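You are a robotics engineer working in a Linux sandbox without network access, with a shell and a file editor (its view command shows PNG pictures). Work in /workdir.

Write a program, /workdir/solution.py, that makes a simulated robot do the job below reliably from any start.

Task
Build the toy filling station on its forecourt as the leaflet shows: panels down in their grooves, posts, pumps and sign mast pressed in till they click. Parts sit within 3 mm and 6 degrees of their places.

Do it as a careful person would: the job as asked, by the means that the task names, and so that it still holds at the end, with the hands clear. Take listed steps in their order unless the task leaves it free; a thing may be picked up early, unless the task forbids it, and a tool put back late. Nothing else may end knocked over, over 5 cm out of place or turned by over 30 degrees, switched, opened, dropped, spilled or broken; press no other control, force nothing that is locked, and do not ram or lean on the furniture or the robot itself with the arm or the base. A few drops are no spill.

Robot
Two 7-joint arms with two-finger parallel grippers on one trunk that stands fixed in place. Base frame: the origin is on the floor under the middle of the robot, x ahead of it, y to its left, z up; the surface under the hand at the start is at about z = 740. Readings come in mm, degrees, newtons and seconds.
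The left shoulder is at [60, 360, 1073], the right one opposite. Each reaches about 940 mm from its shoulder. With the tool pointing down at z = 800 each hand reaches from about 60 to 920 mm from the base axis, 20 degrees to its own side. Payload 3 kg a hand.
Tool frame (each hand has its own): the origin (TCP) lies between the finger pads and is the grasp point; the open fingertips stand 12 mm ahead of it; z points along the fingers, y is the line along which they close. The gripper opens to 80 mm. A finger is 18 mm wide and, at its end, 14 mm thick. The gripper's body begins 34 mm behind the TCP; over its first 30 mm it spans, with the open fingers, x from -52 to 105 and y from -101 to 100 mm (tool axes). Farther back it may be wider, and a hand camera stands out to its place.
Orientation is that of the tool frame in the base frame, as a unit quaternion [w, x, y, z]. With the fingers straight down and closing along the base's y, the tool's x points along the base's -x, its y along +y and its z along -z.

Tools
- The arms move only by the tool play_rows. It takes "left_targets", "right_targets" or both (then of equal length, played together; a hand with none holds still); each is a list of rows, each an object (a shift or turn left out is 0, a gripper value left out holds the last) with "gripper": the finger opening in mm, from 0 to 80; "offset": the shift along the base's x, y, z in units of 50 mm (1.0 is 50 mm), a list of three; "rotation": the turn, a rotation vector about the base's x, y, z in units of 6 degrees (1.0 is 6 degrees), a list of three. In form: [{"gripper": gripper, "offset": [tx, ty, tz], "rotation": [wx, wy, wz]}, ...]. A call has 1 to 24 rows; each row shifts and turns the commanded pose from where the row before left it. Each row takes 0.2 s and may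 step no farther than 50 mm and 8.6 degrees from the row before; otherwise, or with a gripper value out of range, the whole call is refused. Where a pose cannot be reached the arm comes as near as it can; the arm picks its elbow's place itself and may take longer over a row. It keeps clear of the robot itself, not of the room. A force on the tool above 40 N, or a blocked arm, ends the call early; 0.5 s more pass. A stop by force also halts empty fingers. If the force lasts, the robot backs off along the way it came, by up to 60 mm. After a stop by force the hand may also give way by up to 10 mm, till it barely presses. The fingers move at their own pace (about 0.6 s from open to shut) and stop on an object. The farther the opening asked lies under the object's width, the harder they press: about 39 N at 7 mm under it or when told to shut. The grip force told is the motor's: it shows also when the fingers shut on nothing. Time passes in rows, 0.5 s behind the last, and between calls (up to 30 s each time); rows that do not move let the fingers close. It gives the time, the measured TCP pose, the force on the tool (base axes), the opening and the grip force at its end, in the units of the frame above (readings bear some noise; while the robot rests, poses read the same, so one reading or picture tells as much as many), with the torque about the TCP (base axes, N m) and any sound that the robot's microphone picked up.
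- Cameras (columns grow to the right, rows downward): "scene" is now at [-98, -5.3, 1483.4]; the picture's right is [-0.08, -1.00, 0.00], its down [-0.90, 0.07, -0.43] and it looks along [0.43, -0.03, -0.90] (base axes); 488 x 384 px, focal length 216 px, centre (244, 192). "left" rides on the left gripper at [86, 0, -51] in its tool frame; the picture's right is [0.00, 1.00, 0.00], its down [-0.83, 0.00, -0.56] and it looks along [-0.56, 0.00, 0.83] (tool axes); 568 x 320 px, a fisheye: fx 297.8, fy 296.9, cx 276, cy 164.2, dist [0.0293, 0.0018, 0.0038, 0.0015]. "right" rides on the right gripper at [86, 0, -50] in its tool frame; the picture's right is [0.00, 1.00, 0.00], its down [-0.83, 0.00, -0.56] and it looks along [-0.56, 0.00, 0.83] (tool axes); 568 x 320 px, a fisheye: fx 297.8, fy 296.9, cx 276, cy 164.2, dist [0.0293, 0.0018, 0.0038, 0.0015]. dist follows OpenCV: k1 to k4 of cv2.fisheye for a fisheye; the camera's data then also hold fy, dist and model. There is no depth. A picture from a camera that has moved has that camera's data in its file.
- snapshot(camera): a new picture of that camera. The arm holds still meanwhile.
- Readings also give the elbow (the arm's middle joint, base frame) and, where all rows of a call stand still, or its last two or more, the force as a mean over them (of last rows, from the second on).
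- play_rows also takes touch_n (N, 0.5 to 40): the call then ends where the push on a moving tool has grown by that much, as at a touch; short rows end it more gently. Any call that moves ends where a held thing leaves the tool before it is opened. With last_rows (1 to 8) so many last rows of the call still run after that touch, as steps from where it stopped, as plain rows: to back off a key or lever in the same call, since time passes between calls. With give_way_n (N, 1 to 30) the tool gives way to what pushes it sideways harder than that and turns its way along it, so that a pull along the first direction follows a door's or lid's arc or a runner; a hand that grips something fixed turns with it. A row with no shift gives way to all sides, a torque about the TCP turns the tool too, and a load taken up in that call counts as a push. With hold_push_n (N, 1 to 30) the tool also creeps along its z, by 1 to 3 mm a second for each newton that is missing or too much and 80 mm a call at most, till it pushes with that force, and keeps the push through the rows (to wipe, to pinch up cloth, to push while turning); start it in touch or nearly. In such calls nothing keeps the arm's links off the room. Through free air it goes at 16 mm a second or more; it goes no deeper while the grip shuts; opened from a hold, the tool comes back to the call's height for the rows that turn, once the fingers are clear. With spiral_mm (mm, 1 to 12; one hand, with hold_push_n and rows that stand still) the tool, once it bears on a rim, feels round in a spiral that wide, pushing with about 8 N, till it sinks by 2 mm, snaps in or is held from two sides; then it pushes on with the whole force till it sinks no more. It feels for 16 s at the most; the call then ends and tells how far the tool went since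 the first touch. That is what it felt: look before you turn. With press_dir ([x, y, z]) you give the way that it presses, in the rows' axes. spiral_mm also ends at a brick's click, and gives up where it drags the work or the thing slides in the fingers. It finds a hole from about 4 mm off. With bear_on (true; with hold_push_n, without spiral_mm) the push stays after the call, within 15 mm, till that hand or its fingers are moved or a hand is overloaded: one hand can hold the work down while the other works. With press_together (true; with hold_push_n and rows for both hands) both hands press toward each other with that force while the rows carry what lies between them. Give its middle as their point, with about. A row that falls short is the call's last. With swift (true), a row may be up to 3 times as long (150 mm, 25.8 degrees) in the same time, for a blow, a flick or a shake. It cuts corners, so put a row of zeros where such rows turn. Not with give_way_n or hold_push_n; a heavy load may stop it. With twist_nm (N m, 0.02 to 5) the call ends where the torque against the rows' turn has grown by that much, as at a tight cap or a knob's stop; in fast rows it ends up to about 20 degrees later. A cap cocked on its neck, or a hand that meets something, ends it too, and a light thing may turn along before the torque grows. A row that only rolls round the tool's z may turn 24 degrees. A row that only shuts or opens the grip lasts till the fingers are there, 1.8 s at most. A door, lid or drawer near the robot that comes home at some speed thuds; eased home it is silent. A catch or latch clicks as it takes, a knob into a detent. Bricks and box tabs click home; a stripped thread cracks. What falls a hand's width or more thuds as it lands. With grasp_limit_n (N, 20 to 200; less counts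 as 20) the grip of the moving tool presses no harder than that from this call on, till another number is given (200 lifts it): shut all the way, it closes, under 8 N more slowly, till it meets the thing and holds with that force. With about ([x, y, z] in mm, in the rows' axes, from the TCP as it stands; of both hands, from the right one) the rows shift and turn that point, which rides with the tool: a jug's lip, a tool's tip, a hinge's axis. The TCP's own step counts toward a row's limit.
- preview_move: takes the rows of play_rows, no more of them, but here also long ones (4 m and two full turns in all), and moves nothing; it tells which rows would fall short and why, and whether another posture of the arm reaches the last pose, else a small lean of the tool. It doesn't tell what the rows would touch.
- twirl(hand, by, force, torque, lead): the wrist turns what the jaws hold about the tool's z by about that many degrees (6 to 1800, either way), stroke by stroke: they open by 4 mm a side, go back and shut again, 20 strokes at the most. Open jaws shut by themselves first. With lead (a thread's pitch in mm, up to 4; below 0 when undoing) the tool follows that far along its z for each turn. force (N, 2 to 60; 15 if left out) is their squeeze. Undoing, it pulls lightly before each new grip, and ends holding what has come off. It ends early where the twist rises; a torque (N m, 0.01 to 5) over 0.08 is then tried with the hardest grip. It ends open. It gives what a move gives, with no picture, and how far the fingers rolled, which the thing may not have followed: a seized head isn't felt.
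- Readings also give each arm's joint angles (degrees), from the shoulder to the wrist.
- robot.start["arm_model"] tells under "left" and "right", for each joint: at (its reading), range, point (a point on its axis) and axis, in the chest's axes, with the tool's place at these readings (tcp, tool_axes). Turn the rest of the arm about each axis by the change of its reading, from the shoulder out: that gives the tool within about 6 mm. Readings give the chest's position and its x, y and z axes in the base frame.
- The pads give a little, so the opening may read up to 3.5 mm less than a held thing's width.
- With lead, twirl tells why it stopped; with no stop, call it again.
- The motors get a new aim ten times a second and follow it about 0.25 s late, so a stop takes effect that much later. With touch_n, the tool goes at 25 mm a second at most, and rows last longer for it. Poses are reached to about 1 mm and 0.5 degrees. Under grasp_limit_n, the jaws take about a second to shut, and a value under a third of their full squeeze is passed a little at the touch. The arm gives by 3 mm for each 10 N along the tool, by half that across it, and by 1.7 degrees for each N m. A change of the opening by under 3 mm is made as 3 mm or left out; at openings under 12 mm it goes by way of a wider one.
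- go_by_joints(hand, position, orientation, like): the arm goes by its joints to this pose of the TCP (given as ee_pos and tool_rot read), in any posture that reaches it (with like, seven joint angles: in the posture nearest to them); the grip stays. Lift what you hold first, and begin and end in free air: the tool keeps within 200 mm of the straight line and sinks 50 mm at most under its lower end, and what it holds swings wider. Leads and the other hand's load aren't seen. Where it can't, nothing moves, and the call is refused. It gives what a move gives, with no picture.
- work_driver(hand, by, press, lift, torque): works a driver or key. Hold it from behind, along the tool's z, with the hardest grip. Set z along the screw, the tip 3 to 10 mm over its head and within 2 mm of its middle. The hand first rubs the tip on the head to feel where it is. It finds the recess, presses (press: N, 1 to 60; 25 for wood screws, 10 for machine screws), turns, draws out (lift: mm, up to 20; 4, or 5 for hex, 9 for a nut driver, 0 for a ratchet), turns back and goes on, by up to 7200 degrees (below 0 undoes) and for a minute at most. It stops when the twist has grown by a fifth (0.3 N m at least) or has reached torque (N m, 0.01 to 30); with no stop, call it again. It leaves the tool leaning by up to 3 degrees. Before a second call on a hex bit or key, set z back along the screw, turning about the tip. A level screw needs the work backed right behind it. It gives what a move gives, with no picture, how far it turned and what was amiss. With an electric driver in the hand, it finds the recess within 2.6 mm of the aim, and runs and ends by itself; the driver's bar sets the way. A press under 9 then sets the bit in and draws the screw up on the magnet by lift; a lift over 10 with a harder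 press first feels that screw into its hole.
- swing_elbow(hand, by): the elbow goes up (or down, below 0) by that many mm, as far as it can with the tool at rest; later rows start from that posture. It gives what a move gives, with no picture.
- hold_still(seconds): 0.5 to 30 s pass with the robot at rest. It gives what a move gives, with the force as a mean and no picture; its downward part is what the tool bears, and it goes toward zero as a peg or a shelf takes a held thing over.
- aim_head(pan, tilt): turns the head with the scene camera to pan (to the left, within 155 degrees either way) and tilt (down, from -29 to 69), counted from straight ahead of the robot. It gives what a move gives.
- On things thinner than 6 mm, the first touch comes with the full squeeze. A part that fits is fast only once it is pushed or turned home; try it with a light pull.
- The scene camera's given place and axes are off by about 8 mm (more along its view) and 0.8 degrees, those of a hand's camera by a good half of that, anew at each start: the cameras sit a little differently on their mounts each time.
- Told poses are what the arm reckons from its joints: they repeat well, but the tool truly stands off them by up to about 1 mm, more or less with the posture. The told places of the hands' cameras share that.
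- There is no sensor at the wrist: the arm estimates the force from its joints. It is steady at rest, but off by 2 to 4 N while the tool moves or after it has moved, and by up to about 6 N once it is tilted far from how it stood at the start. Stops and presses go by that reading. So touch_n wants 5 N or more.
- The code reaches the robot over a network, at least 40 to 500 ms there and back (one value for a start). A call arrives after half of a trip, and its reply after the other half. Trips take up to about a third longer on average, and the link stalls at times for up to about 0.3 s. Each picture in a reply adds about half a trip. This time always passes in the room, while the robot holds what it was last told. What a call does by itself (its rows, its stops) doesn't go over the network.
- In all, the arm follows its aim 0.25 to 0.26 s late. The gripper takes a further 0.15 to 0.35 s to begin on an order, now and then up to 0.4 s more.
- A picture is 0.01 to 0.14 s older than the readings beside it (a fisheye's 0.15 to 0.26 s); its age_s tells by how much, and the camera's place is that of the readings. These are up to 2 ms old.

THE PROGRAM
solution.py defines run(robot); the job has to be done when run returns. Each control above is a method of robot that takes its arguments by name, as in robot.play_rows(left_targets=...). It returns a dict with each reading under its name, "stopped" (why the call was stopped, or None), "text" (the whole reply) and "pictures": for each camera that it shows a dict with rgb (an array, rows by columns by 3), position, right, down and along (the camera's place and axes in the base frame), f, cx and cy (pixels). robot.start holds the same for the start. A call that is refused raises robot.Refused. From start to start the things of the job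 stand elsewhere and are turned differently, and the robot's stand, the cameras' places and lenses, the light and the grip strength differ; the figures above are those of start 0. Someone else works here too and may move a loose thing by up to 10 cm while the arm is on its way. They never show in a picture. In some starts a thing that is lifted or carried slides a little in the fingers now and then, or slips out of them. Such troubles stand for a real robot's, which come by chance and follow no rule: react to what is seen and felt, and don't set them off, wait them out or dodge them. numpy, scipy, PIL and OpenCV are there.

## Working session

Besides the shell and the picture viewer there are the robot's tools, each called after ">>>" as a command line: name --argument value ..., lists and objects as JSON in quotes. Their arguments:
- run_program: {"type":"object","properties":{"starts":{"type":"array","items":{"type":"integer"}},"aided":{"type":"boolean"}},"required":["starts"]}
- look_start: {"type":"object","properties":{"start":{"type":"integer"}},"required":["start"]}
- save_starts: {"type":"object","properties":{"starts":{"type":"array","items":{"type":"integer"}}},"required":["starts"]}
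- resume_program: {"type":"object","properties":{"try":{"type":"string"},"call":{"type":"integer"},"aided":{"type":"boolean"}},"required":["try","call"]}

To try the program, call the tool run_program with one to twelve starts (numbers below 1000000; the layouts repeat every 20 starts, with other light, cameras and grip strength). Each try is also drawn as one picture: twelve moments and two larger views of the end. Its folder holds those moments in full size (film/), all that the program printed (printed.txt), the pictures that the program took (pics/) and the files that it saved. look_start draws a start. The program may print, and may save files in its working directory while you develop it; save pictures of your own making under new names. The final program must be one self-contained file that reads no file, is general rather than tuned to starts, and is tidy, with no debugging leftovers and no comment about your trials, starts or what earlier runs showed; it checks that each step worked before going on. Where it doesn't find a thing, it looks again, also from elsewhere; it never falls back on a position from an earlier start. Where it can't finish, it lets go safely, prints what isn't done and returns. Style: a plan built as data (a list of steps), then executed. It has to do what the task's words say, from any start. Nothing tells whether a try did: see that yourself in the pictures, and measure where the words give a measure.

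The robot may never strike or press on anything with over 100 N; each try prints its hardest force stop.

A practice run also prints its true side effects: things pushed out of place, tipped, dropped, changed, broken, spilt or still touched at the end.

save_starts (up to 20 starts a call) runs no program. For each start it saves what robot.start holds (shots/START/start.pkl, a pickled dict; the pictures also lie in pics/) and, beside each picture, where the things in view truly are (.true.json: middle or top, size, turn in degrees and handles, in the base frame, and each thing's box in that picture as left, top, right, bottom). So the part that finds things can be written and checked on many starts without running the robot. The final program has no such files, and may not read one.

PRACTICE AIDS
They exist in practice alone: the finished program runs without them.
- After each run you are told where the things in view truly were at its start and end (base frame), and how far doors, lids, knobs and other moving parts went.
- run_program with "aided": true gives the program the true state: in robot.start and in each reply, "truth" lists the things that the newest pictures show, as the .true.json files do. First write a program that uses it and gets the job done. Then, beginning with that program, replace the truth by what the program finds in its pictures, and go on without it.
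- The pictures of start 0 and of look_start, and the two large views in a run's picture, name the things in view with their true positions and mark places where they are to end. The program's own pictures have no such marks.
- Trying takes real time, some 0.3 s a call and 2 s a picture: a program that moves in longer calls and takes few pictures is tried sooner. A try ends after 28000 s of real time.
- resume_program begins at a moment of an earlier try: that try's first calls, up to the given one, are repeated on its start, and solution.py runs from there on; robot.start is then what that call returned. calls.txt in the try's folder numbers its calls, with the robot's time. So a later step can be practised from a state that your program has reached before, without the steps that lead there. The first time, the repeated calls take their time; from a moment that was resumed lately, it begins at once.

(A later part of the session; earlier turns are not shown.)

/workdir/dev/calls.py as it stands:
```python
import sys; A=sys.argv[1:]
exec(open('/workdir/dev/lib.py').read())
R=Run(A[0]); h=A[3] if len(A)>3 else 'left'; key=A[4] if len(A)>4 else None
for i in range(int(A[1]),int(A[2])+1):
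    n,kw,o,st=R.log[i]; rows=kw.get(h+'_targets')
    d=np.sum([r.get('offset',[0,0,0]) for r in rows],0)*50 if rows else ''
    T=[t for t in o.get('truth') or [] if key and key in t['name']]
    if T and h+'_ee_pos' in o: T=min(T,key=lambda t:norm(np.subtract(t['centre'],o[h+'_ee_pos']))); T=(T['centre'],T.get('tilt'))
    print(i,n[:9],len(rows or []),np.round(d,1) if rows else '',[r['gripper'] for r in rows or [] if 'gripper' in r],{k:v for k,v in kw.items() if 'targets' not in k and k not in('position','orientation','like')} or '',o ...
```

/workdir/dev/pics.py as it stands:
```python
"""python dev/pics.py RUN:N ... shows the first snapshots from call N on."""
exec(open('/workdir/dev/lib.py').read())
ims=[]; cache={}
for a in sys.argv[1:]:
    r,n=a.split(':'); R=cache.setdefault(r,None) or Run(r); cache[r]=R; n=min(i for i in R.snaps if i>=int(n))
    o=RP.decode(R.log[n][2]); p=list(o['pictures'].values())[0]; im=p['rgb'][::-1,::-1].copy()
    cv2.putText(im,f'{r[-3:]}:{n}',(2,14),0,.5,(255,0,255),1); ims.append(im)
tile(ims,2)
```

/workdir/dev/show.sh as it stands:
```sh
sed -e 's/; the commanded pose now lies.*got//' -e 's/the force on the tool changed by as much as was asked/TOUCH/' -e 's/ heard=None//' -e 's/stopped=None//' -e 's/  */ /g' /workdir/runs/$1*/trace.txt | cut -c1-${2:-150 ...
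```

```bash
cd /workdir && sh dev/show.sh 021_start118 220 | grep -n -i -A40 "red pump" | tail -70 | cut -c1-220 | head -90
```

```text
48-== post 2 158.3
49- [96] route 1.7s l w16.0 at[ 0. 0. 59.] lean20 yaw-0 c2.2+0.0 -> l w16.0 at[ 0. 0. 59.] lean20 yaw-0 c1.0+0.0 
50- [101] refit_lying post 2 0.66 v=1 n=5 [359. 330. 793.] err 1 tilt 3/0 d=164
51- [110] vantage yaw60 lean26 d288
52- [115] held 0.62/69 0.53/142 moved [ 0.27 -0.17 0.22 -0.17 0.11 -0.11] gap 15.6
53- [122] push h=10.3 nose [0.09 0.17] [-0.35 -0.05 -0.01] F [-3.2 0.4 11.3] 
54- [126] held 0.56/63 0.71/121 moved [-6.85 0.23 12.96 0.44 -2.07 -0. ] gap 15.6
55- [131] vantage yaw60 lean26 d288
56- [136] held 0.94/58 0.73/142 moved [ 6.21 -0.58 -12.89 -0.21 -0.75 -0.01] gap 15.6
57- [140] vantage yaw45 lean26 d288
58- [145] held 0.94/60 0.72/147 moved [-0.11 0.16 0.23 -0.09 -0.02 0.07] gap 15.6
59- [154] push h=5.1 nose [-0. 0.65] [-0.08 -0.28 -0.12] F [-0.3 -3.7 1.1] 
60- [155] push h=1.4 nose [-0.13 0.3 ] [-0.19 -0.17 -0.14] F [-1.2 -3.9 2.1] 
61- [156] play_rows heard=snap
62- [163] sits [-0.1 0.29 0.22 0.26 0.11 -0.12]
63-== post 3 252.7
64- [163] route 1.1s l w16.0 at[ 0. 0. 59.] lean20 yaw-0 c2.2+0.0 -> l w16.0 at[ 0. 0. 59.] lean20 yaw-90 c1.1+0.0 
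65- [168] refit_lying post 3 0.67 v=1 n=5 [360. 385. 793.] err 1 tilt 0/0 d=164
66- [177] vantage yaw135 lean26 d318
67- [182] held 0.89/72 0.70/131 moved [-0.6 0.26 0.51 -0.23 0.19 -0.09] gap 15.6
68- [185] push h=4.6 nose [ 0.25 -0.45] [-0.26 0.19 -0.05] F [ 0.4 -1.2 -2.8] 
69- [186] push h=1.7 nose [ 0.45 -0.55] [-0.26 0.19 -0.05] F [ 0.6 -1. -2.6] 
--
151:== red pump 895.4
152- [521] route 9.4s l w27.9 at[ 0. -8. 41.] lean20 yaw164 c2.8+1.2 -> r w19.8 at[ 0. 0. 48.] lean1 yaw90 c0.9+0.7 meet [434. -80. 922.]
153- [532] route 1.7s -> r w19.8 at[ 0. 0. 48.] lean1 yaw90 c0.9+0.7 meet [434. -80. 922.]
154- [539] held 0.90/66 moved [-0.77 -0.51 -0.37 -0.07 -0.31 -0.15] gap 27.3
155- [551] vantage yaw-135 lean26 d288
156- [556] held 0.83/65 0.87/58 moved [-0.55 0.06 0.61 0.16 -0.51 0.01] gap 19.2
157- [565] push h=5.6 nose [-0.36 -0.1 ] [-0.26 0.28 0.04] F [2.9 2.8 1.6] 
158- [566] push h=1.5 nose [-0.27 -0.09] [-0.26 0.28 -0.05] F [2.4 2.5 2.9] 
159- [567] play_rows heard=snap
160- [574] sits [-0.28 0.21 0.04 0.41 -0.32 -0.15]
161-== green pump 991.1
162- [574] route 6.5s l w27.9 at[ 0. -4. 10.] lean1 yaw-52 c3.3+0.0 -> r w27.9 at[ 0. 1. 48.] lean10 yaw-0 c0.9+1.2 meet [434. -80. 935.]
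163- [585] route 3.2s -> r w27.9 at[ 0. 1. 48.] lean10 yaw-0 c0.9+1.2 meet [434. -80. 935.]
164- [586] play_rows stopped=stopped in row 3 (left hand): the held thing left the tool; the commanded pose is now the measured one heard=thud
165- [586] LOST green pump placed=False
166-green pump: it slipped out of the fingers
167- [587] play_rows heard=thud, thud
168- [594] refit_lying green pump 0.00 v=2 n=1 [ 285. -176. 937.] err 938 tilt 90/90 d=89
169- [594] refit_lying green pump 0.00 v=2 n=1 [ 285. -176. 937.] err 938 tilt 90/90 d=89
170- [597] refit_lying green pump 0.26 v=1 n=1 [476. -12. 771.] err 768 tilt 90/90 d=361
171- [597] refit_lying green pump 0.00 v=1 n=1 [491. -4. 771.] err 771 tilt 90/90 d=372
172- [597] refit_lying green pump 0.00 v=1 n=1 [483. -3. 757.] err 756 tilt 90/90 d=379
173- [597] refit_lying green pump 0.26 v=1 n=1 [483. -7. 771.] err 770 tilt 90/90 d=366
174- [597] refit_lying green pump 0.00 v=1 n=1 [501. 6. 757.] err 759 tilt 90/90 d=392
175- [597] refit_lying green pump 0.27 v=1 n=1 [485. -4. 771.] err 770 tilt 90/90 d=369
176- [606] refit_lying green pump 0.37 v=1 n=1 [483. 2. 775.] err 775 tilt 90/90 d=328
177- [606] refit_lying green pump 0.34 v=1 n=1 [489. 2. 771.] err 771 tilt 90/90 d=335
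178- [606] refit_lying green pump 0.00 v=1 n=1 [493. -5. 771.] err 771 tilt 90/90 d=339
179- [606] refit_lying green pump 0.00 v=1 n=1 [470. 18. 775.] err 775 tilt 90/90 d=318
180- [606] refit_lying green pump 0.38 v=1 n=1 [472. 10. 793.] err 792 tilt 180/90 d=306
181- [606] refit_lying green pump 0.38 v=1 n=1 [475. 2. 771.] err 770 tilt 90/90 d=327
182- [609] refit_lying green pump 0.40 v=1 n=1 [477. 14. 771.] err 771 tilt 90/90 d=336
183- [609] refit_lying green pump 0.25 v=1 n=1 [477. -5. 793.] err 791 tilt 180/90 d=307
184- [609] refit_lying green pump 0.32 v=1 n=1 [477. -12. 771.] err 768 tilt 89/90 d=321
185- [609] refit_lying green pump 0.00 v=1 n=1 [493. -5. 771.] err 771 tilt 90/90 d=325
186- [609] refit_lying green pump 0.32 v=1 n=1 [477. -22. 771.] err 768 tilt 90/90 d=315
187- [609] refit_lying green pump 0.32 v=1 n=1 [461. -4. 771.] err 768 tilt 90/90 d=325
188- [612] refit_lying green pump 0.00 v=1 n=1 [482. -31. 761.] err 758 tilt 90/90 d=450
189- [622] refit_lying green pump 0.35 v=1 n=1 [476. 14. 793.] err 793 tilt 180/90 d=252
190- [622] refit_lying green pump 0.34 v=1 n=1 [479. 14. 793.] err 793 tilt 180/90 d=252
191- [622] refit_lying green pump 0.00 v=1 n=1 [477. 22. 771.] err 772 tilt 90/90 d=271
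--
242: [711] refit_lying red pump 0.66 v=1 n=5 [477. 59. 784.] err 1 tilt 0/0 d=259
243: [716] refit_lying red pump 0.68 v=1 n=5 [477. 60. 784.] err 1 tilt 1/0 d=252
244- [716] refit_lying ramp 0.66 v=1 n=5 [413. -53. 758.] err 1 tilt 1/0 d=302
245-Not done: green pump
246-calls 718 cpu 220 wall 1551
```

```bash
cd /workdir && python dev/calls.py 021_start118 575 588 left "green" | cut -c1-250; cat src/b_shapes.py | sed -n 95,215p
```

```text
575 play_rows 0  []  [591.9, 172.9, 935.7] [-0.8, -0.5, -2.7] 80.1 0.0  ([284.0, -175.0, 758.0], 90)
576 play_rows 0  []  [592.0, 172.9, 935.5] [-0.2, -0.2, -2.2] 80.1 0.0  ([284.0, -175.0, 758.0], 90)
577 play_rows 16 [-313.8 -338.5  -46.4] []  [278.8, -165.4, 889.0] [1.7, -1.5, -1.7] 80.1 0.0  ([284.0, -175.0, 758.0], 90)
578 play_rows 6 [ -0.6  -0.2 -72.5] [41.9]  [278.8, -165.8, 816.1] [3.2, -2.6, 1.1] 42.0 0.0  ([284.0, -175.0, 758.0], 90)
579 snapshot 0  [] {'camera': 'left'} None None None None  [{'name': 'green toy fuel pump', 'centre': [284.0, -175.0, 758.0], 'size': [28.0, 20.0, 64.0], 'yaw': 38.0, 'tilt': 90, 'foot_top_z': [748.0, 768.0]}]
580 play_rows 4 [ -0.7  -0.1 -29.8] [41.9]  [277.4, -165.6, 786.3] [0.7, -1.8, 0.0] 42.0 0.0  ([284.0, -175.0, 758.0], 90)
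581 play_rows 6 [  0.6  -0.5 -25. ] [] {'touch_n': 12} [278.7, -166.3, 762.1] [0.9, -0.5, -0.6] 42.0 0.0  ([284.0, -175.0, 758.0], 90)
582 play_rows 1 [0 0 0] [0.0]  [278.5, -166.1, 761.7] [0.6, -0.4, -0.8] 27.3 43.8  ([285.0, -175.0, 758.0], 90)
583 play_rows 1 [0 0 0] []  [278.5, -166.1, 761.8] [0.7, -0.5, -0.8] 27.3 44.2  ([285.0, -175.0, 758.0], 90)
584 play_rows 5 [ 0.  0. 20.] []  [278.7, -166.0, 781.7] [0.9, 0.2, -3.2] 27.3 44.2  ([285.0, -175.0, 778.0], 90)
585 play_rows 3 [ 0.  0. 40.] []  [278.5, -166.8, 821.7] [0.8, -1.9, -1.0] 27.3 43.9  ([285.0, -175.0, 818.0], 90)
586 play_rows 3 [  0.   0. 119.] []  [278.4, -166.4, 941.0] [2.0, -3.1, -0.8] 0.0 34.2 thud ([242.0, -102.0, 761.0], 89)
587 play_rows 20 [151.6 656.7  95.3] []  [428.8, 490.5, 1036.1] [-0.3, -3.4, -0.6] 0.0 33.8 thud, thud ([398.0, -83.0, 10.0], 90)
588 play_rows 3 [ 1.2 -0.2  0.2] []  [430.5, 490.5, 1036.4] [-0.8, -2.8, -1.7] 0.0 34.3  ([398.0, -83.0, 10.0], 90)
BOARD_SIZE, BOARD_MIDDLE = (860, 340), (20, -15)
WALL, ELBOW_ROOM = box((610, 700), 1000, (-SLAB - BOARD, 700)), 495.0
POST_HEIGHT, PEG, PIN = 69.0, 9.7, 8.0
POST_HOLES = [(-102, 76), (-30, 76), (-102, 4), (-30, 4)]
MAST_HOLE, RED_HOLE, GREEN_HOLE = (86, 72), (30, 22), (86, 22)
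TAB_Y = -41.9
POST_HOLDERS = [(-185 - 55 * i, -95) for i in range(4)]
PANEL_HOLDERS = [(-210, 80), (-310, -5), (-210, -5)]
FRONT, BACK = turn("x", 90), turn("z", 180) @ turn("x", 90)


def forecourt_shape():
    shape = Shape(3.0).solid(box(229.8, 179.9, (-SLAB, 0)), "grey")
    shape.solid(prism([(114.9, TAB_Y - 9.6), (126.3, TAB_Y - 15.4), (126.3, TAB_Y + 15.4),
                       (114.9, TAB_Y + 9.6)], -SLAB, 0), "grey")
    shape.lines = [line for line in shape.lines if line[0][2] == line[1][2] == 0]
    for x, y in POST_HOLES + [MAST_HOLE]:
        shape.mark(rectangle(x, y, 10.55, 10.55), pose(), "dark")
    for x, y in (RED_HOLE, GREEN_HOLE):
        shape.mark(rectangle(x, y, 16.6, 8.6), pose(), "dark")
    for i in range(6):
        shape.mark(rectangle(-93.6 + 37.64 * i, -43.65, 23.1, 3.9), shift(z=0.4), "light")
    return shape.finish()


def holders_shape():
    """The sockets, clips and corner brackets on the kit's board."""
    shape = Shape()
    for x, y in POST_HOLDERS:
        shape.solid(box(21, 21, (-SLAB, -3)) + (x, y, 0))
    for (x, y), side in itertools.product(PANEL_HOLDERS, (-22, 22)):
        shape.solid(box(12, 19, (-SLAB, 2)) + (x + side, y, 0))
    for x, y, width, depth in ((245, 90, 22, 22), (245, -100, 28, 20), (315, -100, 28, 20)):
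        shape.solid(box(width, depth, (-SLAB, -3)) + (x, y, 0))
    for x, y in rectangle(0, 0, 219, 169):
        shape.solid(box(21, 21, (-SLAB, -6)) + (x, y, 0))
    return shape.finish()


def post_shape():
    shape = Shape().solid(box(10, 10, (-PEG, 0)), "grey").solid(box(8, 8, (0, POST_HEIGHT)))
    for x, y in rectangle(0, 0, 10.45, 10.45):
        shape.solid(box(5.6, 5.6, (0, POST_HEIGHT)) + (x, y, 0), "grey")
    return shape.solid(box(6.2, 6.2, (POST_HEIGHT - 2, POST_HEIGHT + PIN)), "grey", 3.0).finish()


def panel_shape(colour, opening=0.0, sill=0.0, lintel=0.0):
    shape = Shape()
    for x, z in (((-31.4, -opening / 2), (0, 68.8)), ((opening / 2, 31.4), (0, 68.8)),
                 (opening, (0, sill)), (opening, (lintel, 68.8))):
        if x and z[1]:
            shape.solid(box(x, 4, z), colour)
    return shape.finish()


def roof_shape():
    shape = Shape(3.0).solid(box(92, 92, (0, 8)), "red").solid(box(53.8, 15.9, (8, 28)), "grey", 1.0)
    for x, y in rectangle(0, 0, 72, 72):
        shape.mark(circle(x, y, 3.7), shift(z=8), "grey")
    return shape.finish()


def mast_shape():
    shape = Shape().solid(box(10, 10, (-PEG, 0)), "yellow").solid(box(13.5, 13.5, (0, 61.8)), "yellow")
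    shape.solid(box(39.8, 14.2, (61.8, 95.7)), "yellow", 2.5)
    for side in (FRONT, BACK):
        shape.mark(rectangle(0, 78.8, 34.25, 28.25), side @ shift(z=7.35), "pale")
    return shape.finish()


def pump_shape(colour):
    shape = Shape().solid(box(15.85, 7.95, (-PEG, 0)), colour).solid(box(27.85, 19.7, (0, 53.65)), colour, 2.4)
    for side in (FRONT, BACK):
        shape.mark(rectangle(0, 37.85, 20.15, 22.15), side @ shift(z=10.25), "pale")
    return shape.finish()


def ramp_shape():
    shape = Shape()
    for side in (-1, 1):
        shape.solid(box((0.3, 55.1), (28.05, 31.8), (0, 20)) * (1, side, 1), "yellow")
        shape.solid(prism([(0.1, 11.25), (12.1, 16.8), (12.1, 28.05), (0.1, 28.05)], 0, SLAB) * (1, side, 1), "grey")
    slope = [(x, y, z) for x, z in ((12.1, 0), (49, 0), (12.1, SLAB)) for y in (-28.05, 28.05)]
    return shape.solid(np.array(slope, float), "grey").finish()


@functools.lru_cache(maxsize=None)
def fingers_shape(gap):
    shape = Shape()
    for side in (-1, 1):
        for corners in (box(18, (0, 15), (-10, 12)),
                        np.vstack([box(18, (3, 15), (-11, -10)), box(21, (8, 27), (-35, -22))])):
            shape.solid((corners + (0, gap / 2, 0)) * (1, side, 1))
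    return shape.finish()


def hand_shape():
    """The hand with its camera and wrist, in the tool's frame."""
    shape = Shape(4.0)
    shape.solid(np.vstack([box(38, 196, (-35, -34)), box(48, 206, (-100, -48)), box(62, 90, (-100, -60))]))
    shape.solid(box((-52, -25), 40, (-90, -45)))
    shape.solid(np.vstack([box((71, 106), 34, (-78, -45)), box((25, 26), 14, (-106, -90))]))
    shape.solid(prism(circle(0, 0, 90, 8), -140, -105)).solid(prism(circle(0, 0, 55, 8), -260, -100))
    return shape.finish()


def ground_shape():
    """The table, the kit's board on it and the wall to its right."""
    shape = Shape(100.0).solid(box(2400, 1600, (-SLAB - 60, -SLAB - BOARD))).solid(WALL)
    return shape.solid(box(*BOARD_SIZE, (-SLAB - BOARD, -SLAB)) + (*BOARD_MIDDLE, 0)).finish()


def backdrop_shape():
    """Where the hands do well to keep out: by the wall, and behind the board, where the leaflet stands."""
    behind = np.vstack([box(900, (175, 480), (-SLAB - BOARD, -SLAB)), box(900, (350, 480), (240, 250))])
    return Shape(20.0).solid(behind).solid(WALL - (15, 0, 0)).finish()
```

View /workdir/runs/021_start118/film.png

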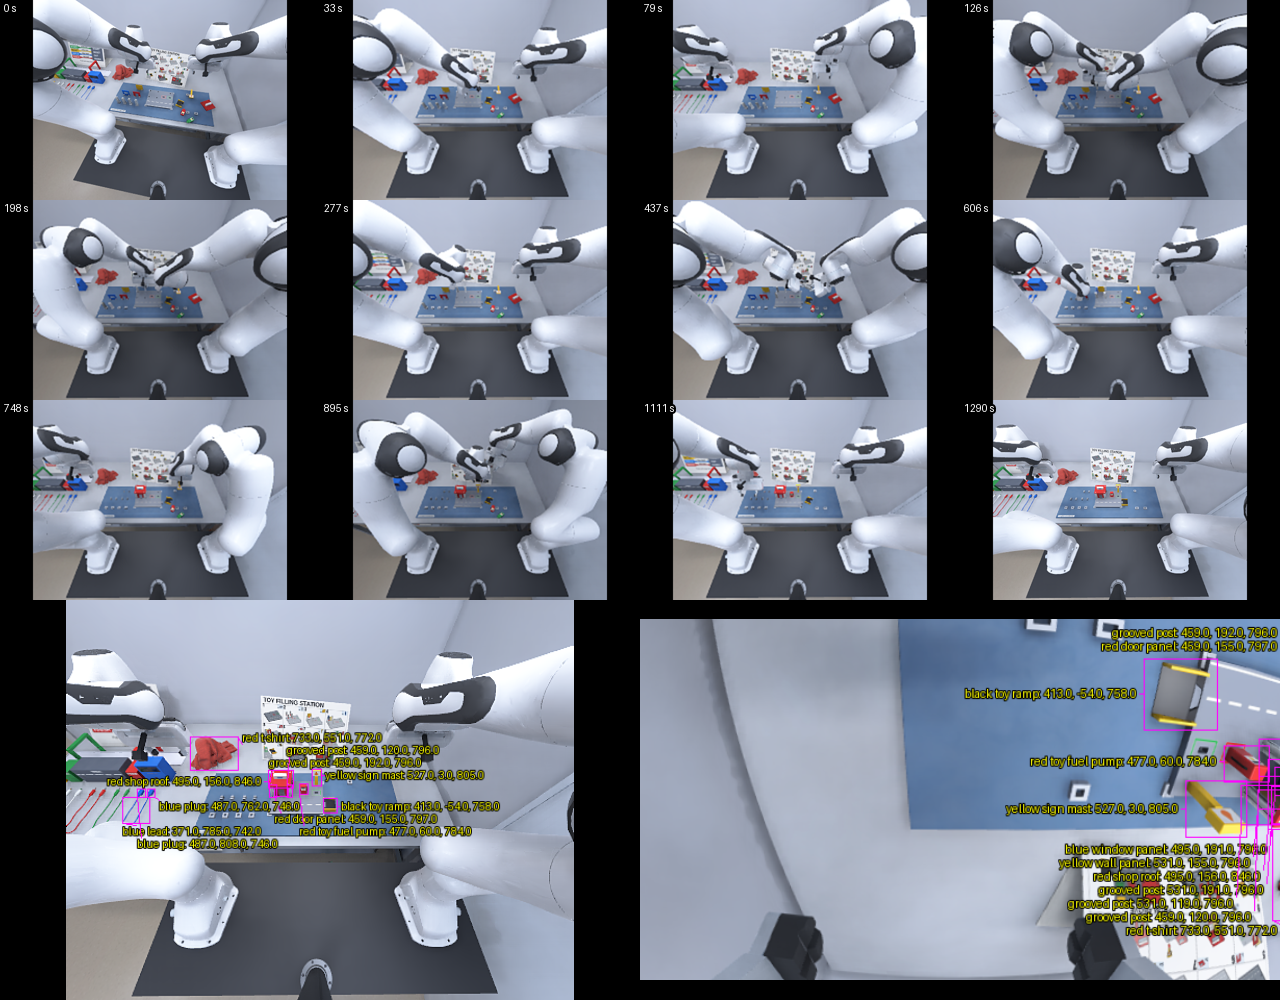

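```bash
cd /workdir && sh dev/show.sh 021_start110 200 | grep -v refit_lying | sed -n '/== blue window/,/== roof/p' | head -60; echo; sh dev/show.sh 021_start110 200 | sed -n '/== blue window/,/== red door/p' | grep refit_lying | head -20
```

```text
== blue window 382.5
 [229] route 0.9s l w4.0 at[ 0. 0. 60.] lean10 yaw-90 c0.3+0.0 -> l w4.0 at[ 0. 0. 60.] lean10 yaw-0 c0.4+0.0 
 [240] FORCED DROP blue window
 [242] play_rows heard=thud
 [243] LOST blue window placed=False
blue window: it slipped out of the fingers
STEP FAILED blue window
== red door 541.7
 [301] route 0.7s l w4.0 at[ 0. 0. 60.] lean10 yaw-89 c0.3+0.0 -> l w4.0 at[ 0. 0. 60.] lean10 yaw-90 c0.3+0.0 
red door: the fingers did not get hold of it
 [312] LOST red door placed=False
 [318] route 0.7s l w4.0 at[ 0. 0. 60.] lean11 yaw89 c1.4+0.0 -> l w4.0 at[ 0. 0. 60.] lean10 yaw90 c1.7+0.0 
red door: the fingers did not get hold of it
 [328] LOST red door placed=False
 [334] route 0.4s l w4.0 at[ 0. 0. 60.] lean3 yaw-90 c3.1+0.0 -> l w4.0 at[ 0. 0. 60.] lean0 yaw-90 c3.0+0.5 
red door: the fingers did not get hold of it
 [343] LOST red door placed=False
 [349] detour l w4.0 at[24. 0. 60.] lean4 yaw-90 c0.1+0.0 -> l w4.0 at[24. 0. 60.] lean0 yaw-90 c0.4+0.0 [562.63 276.45 806.56]
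red door: the fingers did not get hold of it
 [358] LOST red door placed=False
 [364] route 0.9s l w4.0 at[ 0. 0. 60.] lean11 yaw89 c4.5+0.0 -> l w4.0 at[ 0. 0. 60.] lean10 yaw90 c4.7+0.0 
 [370] play_rows stopped=stopped in row 4 (left hand): TOUCH
red door: the fingers did not get hold of it
 [372] LOST red door placed=False
 [378] detour l w4.0 at[-24. 0. 60.] lean4 yaw-90 c0.1+0.0 -> l w4.0 at[-24. 0. 60.] lean0 yaw-90 c0.4+0.0 [562.63 324.45 806.56]
 [383] play_rows stopped=stopped in row 4 (left hand): TOUCH
red door: the fingers did not get hold of it
 [385] LOST red door placed=False
 [391] route 1.2s l w4.0 at[ 0. 0. 60.] lean4 yaw-90 c6.1+0.0 -> l w4.0 at[ 0. 0. 60.] lean0 yaw-90 c6.0+0.5 
 [396] play_rows stopped=stopped in row 4 (left hand): TOUCH
red door: the fingers did not get hold of it
 [398] LOST red door placed=False
STEP FAILED red door
== roof 774.9

 [249] refit_lying blue window 0.18 v=2 n=9 [588. 271. 782.] err 26 tilt 90/13 d=245
 [249] refit_lying blue window 0.24 v=2 n=7 [608. 268. 801.] err 20 tilt 178/13 d=225
 [252] refit_lying red door 0.57 v=1 n=1 [596. 249. 782.] err 2 tilt 1/4 d=256
 [252] refit_lying red door 0.84 v=1 n=5 [597. 248. 782.] err 2 tilt 3/4 d=257
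 [252] refit_lying blue window 0.28 v=1 n=1 [752. 703. 741.] err 459 tilt 90/13 d=534
 [252] refit_lying blue window 0.14 v=1 n=1 [753. 686. 741.] err 443 tilt 90/13 d=522
 [252] refit_lying blue window 0.27 v=1 n=1 [741. 684. 741.] err 438 tilt 90/13 d=517
 [252] refit_lying blue window 0.28 v=1 n=1 [751. 702. 741.] err 458 tilt 90/13 d=534
 [252] refit_lying blue window 0.16 v=1 n=1 [752. 687. 741.] err 444 tilt 90/13 d=522
 [252] refit_lying blue window 0.18 v=1 n=1 [750. 687. 741.] err 444 tilt 90/13 d=522
 [263] refit_lying red door 0.57 v=1 n=1 [600. 250. 782.] err 2 tilt 4/4 d=330
 [263] refit_lying red door 0.63 v=1 n=5 [600. 252. 782.] err 3 tilt 4/4 d=331
 [263] refit_lying blue window 0.18 v=1 n=1 [663. 329. 749.] err 86 tilt 90/13 d=423
 [263] refit_lying blue window 0.24 v=1 n=1 [602. 334. 749.] err 76 tilt 90/13 d=412
 [263] refit_lying blue window 0.19 v=1 n=1 [607. 353. 749.] err 93 tilt 90/13 d=426
 [263] refit_lying blue window 0.00 v=1 n=1 [608. 339. 749.] err 80 tilt 90/13 d=416
 [263] refit_lying blue window 0.00 v=1 n=1 [603. 337. 749.] err 79 tilt 90/13 d=414
 [263] refit_lying blue window 0.22 v=1 n=1 [663. 329. 749.] err 86 tilt 90/13 d=423
 [268] refit_lying blue window 0.20 v=1 n=1 [746. 764. 741.] err 516 tilt 90/13 d=444
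 [268] refit_lying blue window 0.35 v=1 n=1 [741. 724. 741.] err 476 tilt 90/13 d=417
```

```bash
cd /workdir && sh dev/show.sh 021_start114 200 | grep -v refit_lying | sed -n '/== post 2/,/== yellow wall/p' | head -120
```

```text
== post 2 171.5
 [87] route 1.6s l w16.0 at[ 0. 0. 59.] lean0 yaw-89 c0.6+0.0 -> l w16.0 at[ 0. 0. 59.] lean0 yaw-89 c0.1+0.0 
 [98] FORCED DROP post 2
 [101] LOST post 2 placed=False
post 2: it slipped out of the fingers
 [107] NO ROUTE
 [107] drag l w0.0 at[ -5. -21. 35.] lean0 yaw0 c0.1+1.6 [-7.07 7.07 0. ] [508. 277. 756.]
 [111] play_rows stopped=stopped in row 6 (left hand): TOUCH
 [113] LOST post 2 placed=False
 [119] NO ROUTE
post 2: no way was found to move it
 [119] LOST post 2 placed=False
 [125] NO ROUTE
post 2: no way was found to move it
 [125] LOST post 2 placed=False
 [131] NO ROUTE
 [131] drag l w0.0 at[ -5. -21. 34.] lean0 yaw-0 c0.1+1.8 [-7.07 7.07 0. ] [502. 282. 756.]
 [135] play_rows stopped=stopped in row 5 (left hand): TOUCH
 [137] LOST post 2 placed=False
 [143] NO ROUTE
 [143] drag l w0.0 at[ -5. -21. 35.] lean0 yaw0 c0.1+2.2 [ 7.07 -7.07 0. ] [495. 290. 756.]
 [147] play_rows stopped=stopped in row 6 (left hand): TOUCH
 [149] LOST post 2 placed=False
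 [155] NO ROUTE
post 2: no way was found to move it
 [155] LOST post 2 placed=False
 [161] NO ROUTE
post 2: no way was found to move it
 [161] LOST post 2 placed=False
 [167] NO ROUTE
post 2: no way was found to move it
 [167] LOST post 2 placed=False
post 2: no way was found to move it
 [173] LOST post 2 placed=False
 [179] NO ROUTE
post 2: no way was found to move it
 [179] LOST post 2 placed=False
post 2: no way was found to move it
 [185] LOST post 2 placed=False
 [191] NO ROUTE
post 2: no way was found to move it
 [191] LOST post 2 placed=False
STEP FAILED post 2
== post 3 498.8
 [197] route 1.4s l w16.0 at[ 0. 0. 59.] lean10 yaw1 c0.4+0.0 -> l w16.0 at[ 0. 0. 59.] lean10 yaw1 c0.3+0.0 
 [209] vantage yaw60 lean26 d288
 [214] refit_forecourt left 0.98 [ 0.25 1.66 0.11 -0.06 0.06 -0.03]
 [214] held 0.85/61 0.73/139 moved [-0.97 -0.41 0.37 -0.2 0.12 -0.1 ] gap 15.9
 [219] push h=5.4 nose [0.05 0.43] [0.26 0.06 0.19] F [-0.4 1. -0.5] 
 [220] push h=1.8 nose [-0.05 0.33] [0.26 0.06 0.19] F [0.3 1.3 0.8] 
 [222] play_rows heard=snap
 [229] refit_forecourt left 0.95 [ 0.91 1.65 0.04 -0.06 0.13 0.01]
 [229] sits [-0.1 -0.15 0.21 0.08 -0.09 0.86]
== post 4 552.0
 [229] route 1.2s l w16.0 at[ 0. 0. 59.] lean10 yaw1 c0.3+0.0 -> l w16.0 at[ 0. 0. 59.] lean10 yaw1 c0.3+0.0 
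 [240] FORCED DROP post 4
 [242] play_rows heard=thud
 [243] LOST post 4 placed=False
post 4: it slipped out of the fingers
 [327] route 6.1s l w16.0 at[ 0. -6. 15.] lean10 yaw91 c2.9+0.0 -> r w16.0 at[ 0. 0. 59.] lean0 yaw91 c1.6+0.0 meet [ 534. -129. 920.]
 [337] play_rows stopped=stopped in row 1 (left hand): the force on the tool passed its limit at 40 N (the readings are from after the stop); the commanded pose is now the measured one
post 4: the fingers did not get hold of it
 [338] LOST post 4 placed=False
 [343] route 3.0s l w16.0 at[ 0. -6. 13.] lean11 yaw-88 c3.7+0.0 -> r w16.0 at[ 0. 0. 59.] lean0 yaw-179 c2.6+0.0 meet [ 534. -129. 920.]
post 4: the fingers did not get hold of it
 [352] LOST post 4 placed=False
 [358] detour l w16.0 at[ 0. -6. 35.] lean11 yaw-89 c3.0+0.0 -> l w16.0 at[ 0. -6. 35.] lean10 yaw-90 c1.6+0.0 [416.53 101.94 761.27]
post 4: the fingers did not get hold of it
 [367] LOST post 4 placed=False
 [373] route 4.1s l w16.0 at[ 0. -6. 15.] lean10 yaw2 c1.0+1.6 -> r w16.0 at[ 0. 0. 59.] lean0 yaw1 c3.6+0.0 meet [ 534. -129. 920.]
 [382] route 1.8s -> r w16.0 at[ 0. 0. 59.] lean0 yaw1 c3.6+0.0 meet [ 534. -129. 920.]
 [389] held 0.45/114 moved [-0.31 -0.44 -0.28 0.19 0.35 -0.13] gap 15.5
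 [390] play_rows stopped=stopped in row 7 (right hand): TOUCH
post 4: the other hand did not get hold of it
 [393] route 3.8s -> r w16.0 at[ 0. 0. 59.] lean0 yaw91 c5.6+0.0 meet [ 534. -129. 920.]
 [401] held 0.56/96 moved [-1.39 -0.29 -7.82 0.07 9.09 0.13] gap 15.5
 [403] route 4.1s -> r w16.0 at[ 0. 0. 59.] lean0 yaw91 c5.6+0.0 meet [ 534. -129. 934.]
 [411] held 0.49/126 moved [-1.1 0.32 -3.31 0.02 2.93 -0.09] gap 15.5
 [412] play_rows stopped=stopped in row 7 (right hand): TOUCH
post 4: the other hand did not get hold of it
 [415] route 3.9s -> r w16.0 at[ 0. 0. 59.] lean0 yaw-179 c6.6+0.0 meet [ 534. -129. 939.]
 [423] held 0.45/94 moved [-0.6 -0.11 0.08 -0.03 0.66 -0.08] gap 15.5
 [424] play_rows stopped=stopped in row 7 (right hand): TOUCH
post 4: the other hand did not get hold of it
 [427] route 2.7s -> r w16.0 at[ 0. 0. 59.] lean0 yaw1 c7.6+0.0 meet [ 534. -129. 940.]
 [435] held 0.48/102 moved [ 0.72 -0.11 0.08 -0.05 -0.48 0.21] gap 15.5
 [436] play_rows stopped=stopped in row 8 (right hand): TOUCH
post 4: the other hand did not get hold of it
post 4: no way was found to move it
 [439] route 2.4s -> r w16.0 at[ 0. 0. 59.] lean20 yaw-89 c9.0+0.0 meet [ 534. -129. 920.]
 [448] held 0.60/99 moved [ 0.79 -0.05 11.24 -0.04 -12.22 0.07] gap 15.5
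 [450] route 3.1s -> r w16.0 at[ 0. 0. 59.] lean20 yaw-89 c9.0+0.0 meet [ 534. -129. 941.]
 [459] held 0.51/55 moved [ 2.38 0.08 5.86 -0.06 1.56 0.15] gap 15.5
 [461] route 3.0s -> r w16.0 at[ 0. 0. 59.] lean20 yaw-89 c9.0+0.0 meet [ 534. -129. 937.]
 [469] held 0.58/40 moved [-3. 0.31 -1.86 -0.01 -0.28 0.13] gap 15.5
 [470] play_rows stopped=stopped in row 8 (right hand): TOUCH
post 4: the other hand did not get hold of it
 [473] route 4.8s -> r w16.0 at[ 0. 0. 59.] lean0 yaw91 c10.6+0.0 meet [ 534. -129. 920.]
 [481] held 0.51/109 moved [ -1.28 0.01 19.48 -0.04 -21.71 0.07] gap 15.5
 [483] route 1.8s -> r w16.0 at[ 0. 6. 21.] lean40 yaw-89 c5.1+0.8 meet [ 534. -129. 933.]
 [492] held 0.49/30 moved [8.48 0.45 0.22 0.02 2.17 0.01] gap 15.5
 [494] route 2.4s -> r w16.0 at[ 0. 6. 21.] lean40 yaw-89 c5.1+0.8 meet [ 534. -129. 927.]
 [502] held 0.45/33 moved [ 1.85 -0.51 0.69 0.03 0.12 -0.07] gap 15.5
 [503] play_rows stopped=stopped in row 5 (right hand): TOUCH
post 4: the other hand did not get hold of it
 [506] route 2.0s -> r w16.0 at[ 0. 6. 21.] lean40 yaw-179 c6.3+1.4 meet [ 534. -129. 925.]
 [514] held 0.48/31 moved [-1.67 -0.15 0.07 0.25 -0.64 -0.44] gap 15.5
 [515] play_rows stopped=stopped in row 5 (right hand): TOUCH
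post 4: the other hand did not get hold of it
 [518] route 3.1s -> r w16.0 at[ 0. 6. 21.] lean40 yaw-89 c8.1+0.8 meet [ 534. -129. 926.]
 [526] held 0.49/30 moved [-1.5 0.12 -1.59 0.01 1.27 -0. ] gap 15.5
 [527] play_rows stopped=stopped in row 5 (right hand): TOUCH
post 4: the other hand did not get hold of it
 [530] detour l w16.0 at[ -1. -24. 31.] lean51 yaw-90 c0.0+0.0 -> l w16.0 at[ -1. -24. 31.] lean27 yaw-90 c3.1+0.0 [416.99 43.43 778.96]
 [535] play_rows stopped=stopped in row 20 (left hand): TOUCH
 [538] LOST post 4 placed=False
 [546] route 8.9s r w16.0 at[ 0. -6. 13.] lean5 yaw90 c0.5+0.0 -> l w16.0 at[ 0. 0. 59.] lean0 yaw-89 c8.0+0.0 meet [ 534. -129. 920.]
 [555] route 3.6s -> l w16.0 at[ 0. 0. 59.] lean0 yaw-89 c8.0+0.0 meet [ 534. -129. 920.]
 [563] held 0.59/145 moved [ 0.36 0.45 2.67 -0.01 0.15 0.19] gap 15.2
 [570] route 1.3s -> l w16.0 at[ 0. -0. 58.] lean0 yaw-89 c8.0+0.0 
```

```bash
cd /workdir && python dev/pics.py 021_start110:244 021_start110:248 021_start114:103 021_start114:106 021_start114:152 021_start114:333 && sh dev/show.sh 021_start114 200 | sed -n '/== post 4/,/\[327\]/p' | grep -v "0\.[0-3]. v=1" | head -40
```

```text
(972, 1144, 3)
== post 4 552.0
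 [229] route 1.2s l w16.0 at[ 0. 0. 59.] lean10 yaw1 c0.3+0.0 -> l w16.0 at[ 0. 0. 59.] lean10 yaw1 c0.3+0.0 
 [240] FORCED DROP post 4
 [242] play_rows heard=thud
 [243] LOST post 4 placed=False
post 4: it slipped out of the fingers
 [249] refit_lying post 4 0.45 v=2 n=8 [385. 346. 752.] err 131 tilt 90/71 d=285
 [249] refit_lying post 4 0.56 v=2 n=7 [503. 336. 766.] err 13 tilt 108/71 d=263
 [255] refit_lying post 4 0.39 v=2 n=7 [505. 336. 766.] err 10 tilt 103/71 d=217
 [255] refit_lying post 4 0.41 v=2 n=7 [505. 336. 767.] err 10 tilt 103/71 d=217
 [258] refit_lying blue window 0.59 v=1 n=1 [553. 350. 782.] err 2 tilt 1/3 d=264
 [258] refit_lying blue window 0.60 v=1 n=5 [553. 350. 782.] err 2 tilt 1/3 d=264
 [258] refit_lying post 4 0.55 v=1 n=1 [505. 338. 755.] err 15 tilt 90/71 d=287
 [258] refit_lying post 4 0.53 v=1 n=1 [385. 383. 755.] err 138 tilt 90/71 d=329
 [258] refit_lying post 4 0.58 v=1 n=1 [387. 346. 755.] err 129 tilt 90/71 d=319
 [258] refit_lying post 4 0.58 v=1 n=1 [387. 360. 756.] err 131 tilt 90/71 d=322
 [258] refit_lying post 4 0.48 v=1 n=1 [387. 338. 756.] err 126 tilt 90/90 d=318
 [264] refit_lying post 4 0.59 v=2 n=7 [386. 347. 755.] err 130 tilt 90/71 d=228
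 [264] refit_lying post 4 0.61 v=2 n=7 [386. 348. 756.] err 130 tilt 90/71 d=228
 [267] refit_lying post 4 0.58 v=1 n=1 [518. 340. 755.] err 12 tilt 90/71 d=325
 [270] refit_lying post 2 0.59 v=1 n=1 [504. 283. 756.] err 3 tilt 90/90 d=341
 [270] refit_lying post 2 0.59 v=1 n=5 [504. 283. 756.] err 3 tilt 90/90 d=341
 [270] refit_lying blue window 0.66 v=1 n=5 [553. 349. 782.] err 3 tilt 3/3 d=288
 [270] refit_lying post 4 0.52 v=1 n=1 [388. 401. 756.] err 143 tilt 90/71 d=318
 [270] refit_lying post 4 0.58 v=1 n=1 [388. 373. 756.] err 133 tilt 90/71 d=325
 [270] refit_lying post 4 0.46 v=1 n=1 [391. 361. 756.] err 127 tilt 89/71 d=328
 [270] refit_lying post 4 0.47 v=1 n=1 [389. 391. 755.] err 138 tilt 90/71 d=320
 [273] refit_lying post 4 0.45 v=1 n=1 [795. 48. 748.] err 194 tilt 89/0 d=359
 [273] refit_lying post 4 0.42 v=1 n=1 [871. 147. 783.] err 240 tilt 0/0 d=328
 [273] refit_lying post 4 0.52 v=1 n=1 [897. 133. 747.] err 270 tilt 90/0 d=374
 [273] refit_lying post 4 0.47 v=1 n=1 [792. 70. 747.] err 182 tilt 90/0 d=348
 [273] refit_lying post 4 0.40 v=1 n=1 [796. 45. 747.] err 197 tilt 90/0 d=362
 [273] refit_lying post 4 0.53 v=1 n=1 [794. 71. 747.] err 184 tilt 90/0 d=348
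 [281] refit_lying post 4 0.42 v=2 n=7 [798. 84. 752.] err 182 tilt 93/0 d=230
 [281] refit_lying post 4 0.46 v=2 n=7 [798. 84. 752.] err 182 tilt 92/0 d=231
 [289] refit_lying post 4 0.15 v=2 n=7 [896. 133. 747.] err 269 tilt 90/0 d=235
 [289] refit_lying post 4 0.15 v=2 n=7 [896. 133. 747.] err 269 tilt 90/0 d=235
 [292] refit_lying post 4 0.48 v=1 n=1 [377. 358. 756.] err 140 tilt 90/71 d=402
 [292] refit_lying post 4 0.54 v=1 n=1 [371. 367. 755.] err 148 tilt 90/71 d=406
 [292] refit_lying post 4 0.46 v=1 n=1 [375. 343. 756.] err 139 tilt 90/90 d=392
```

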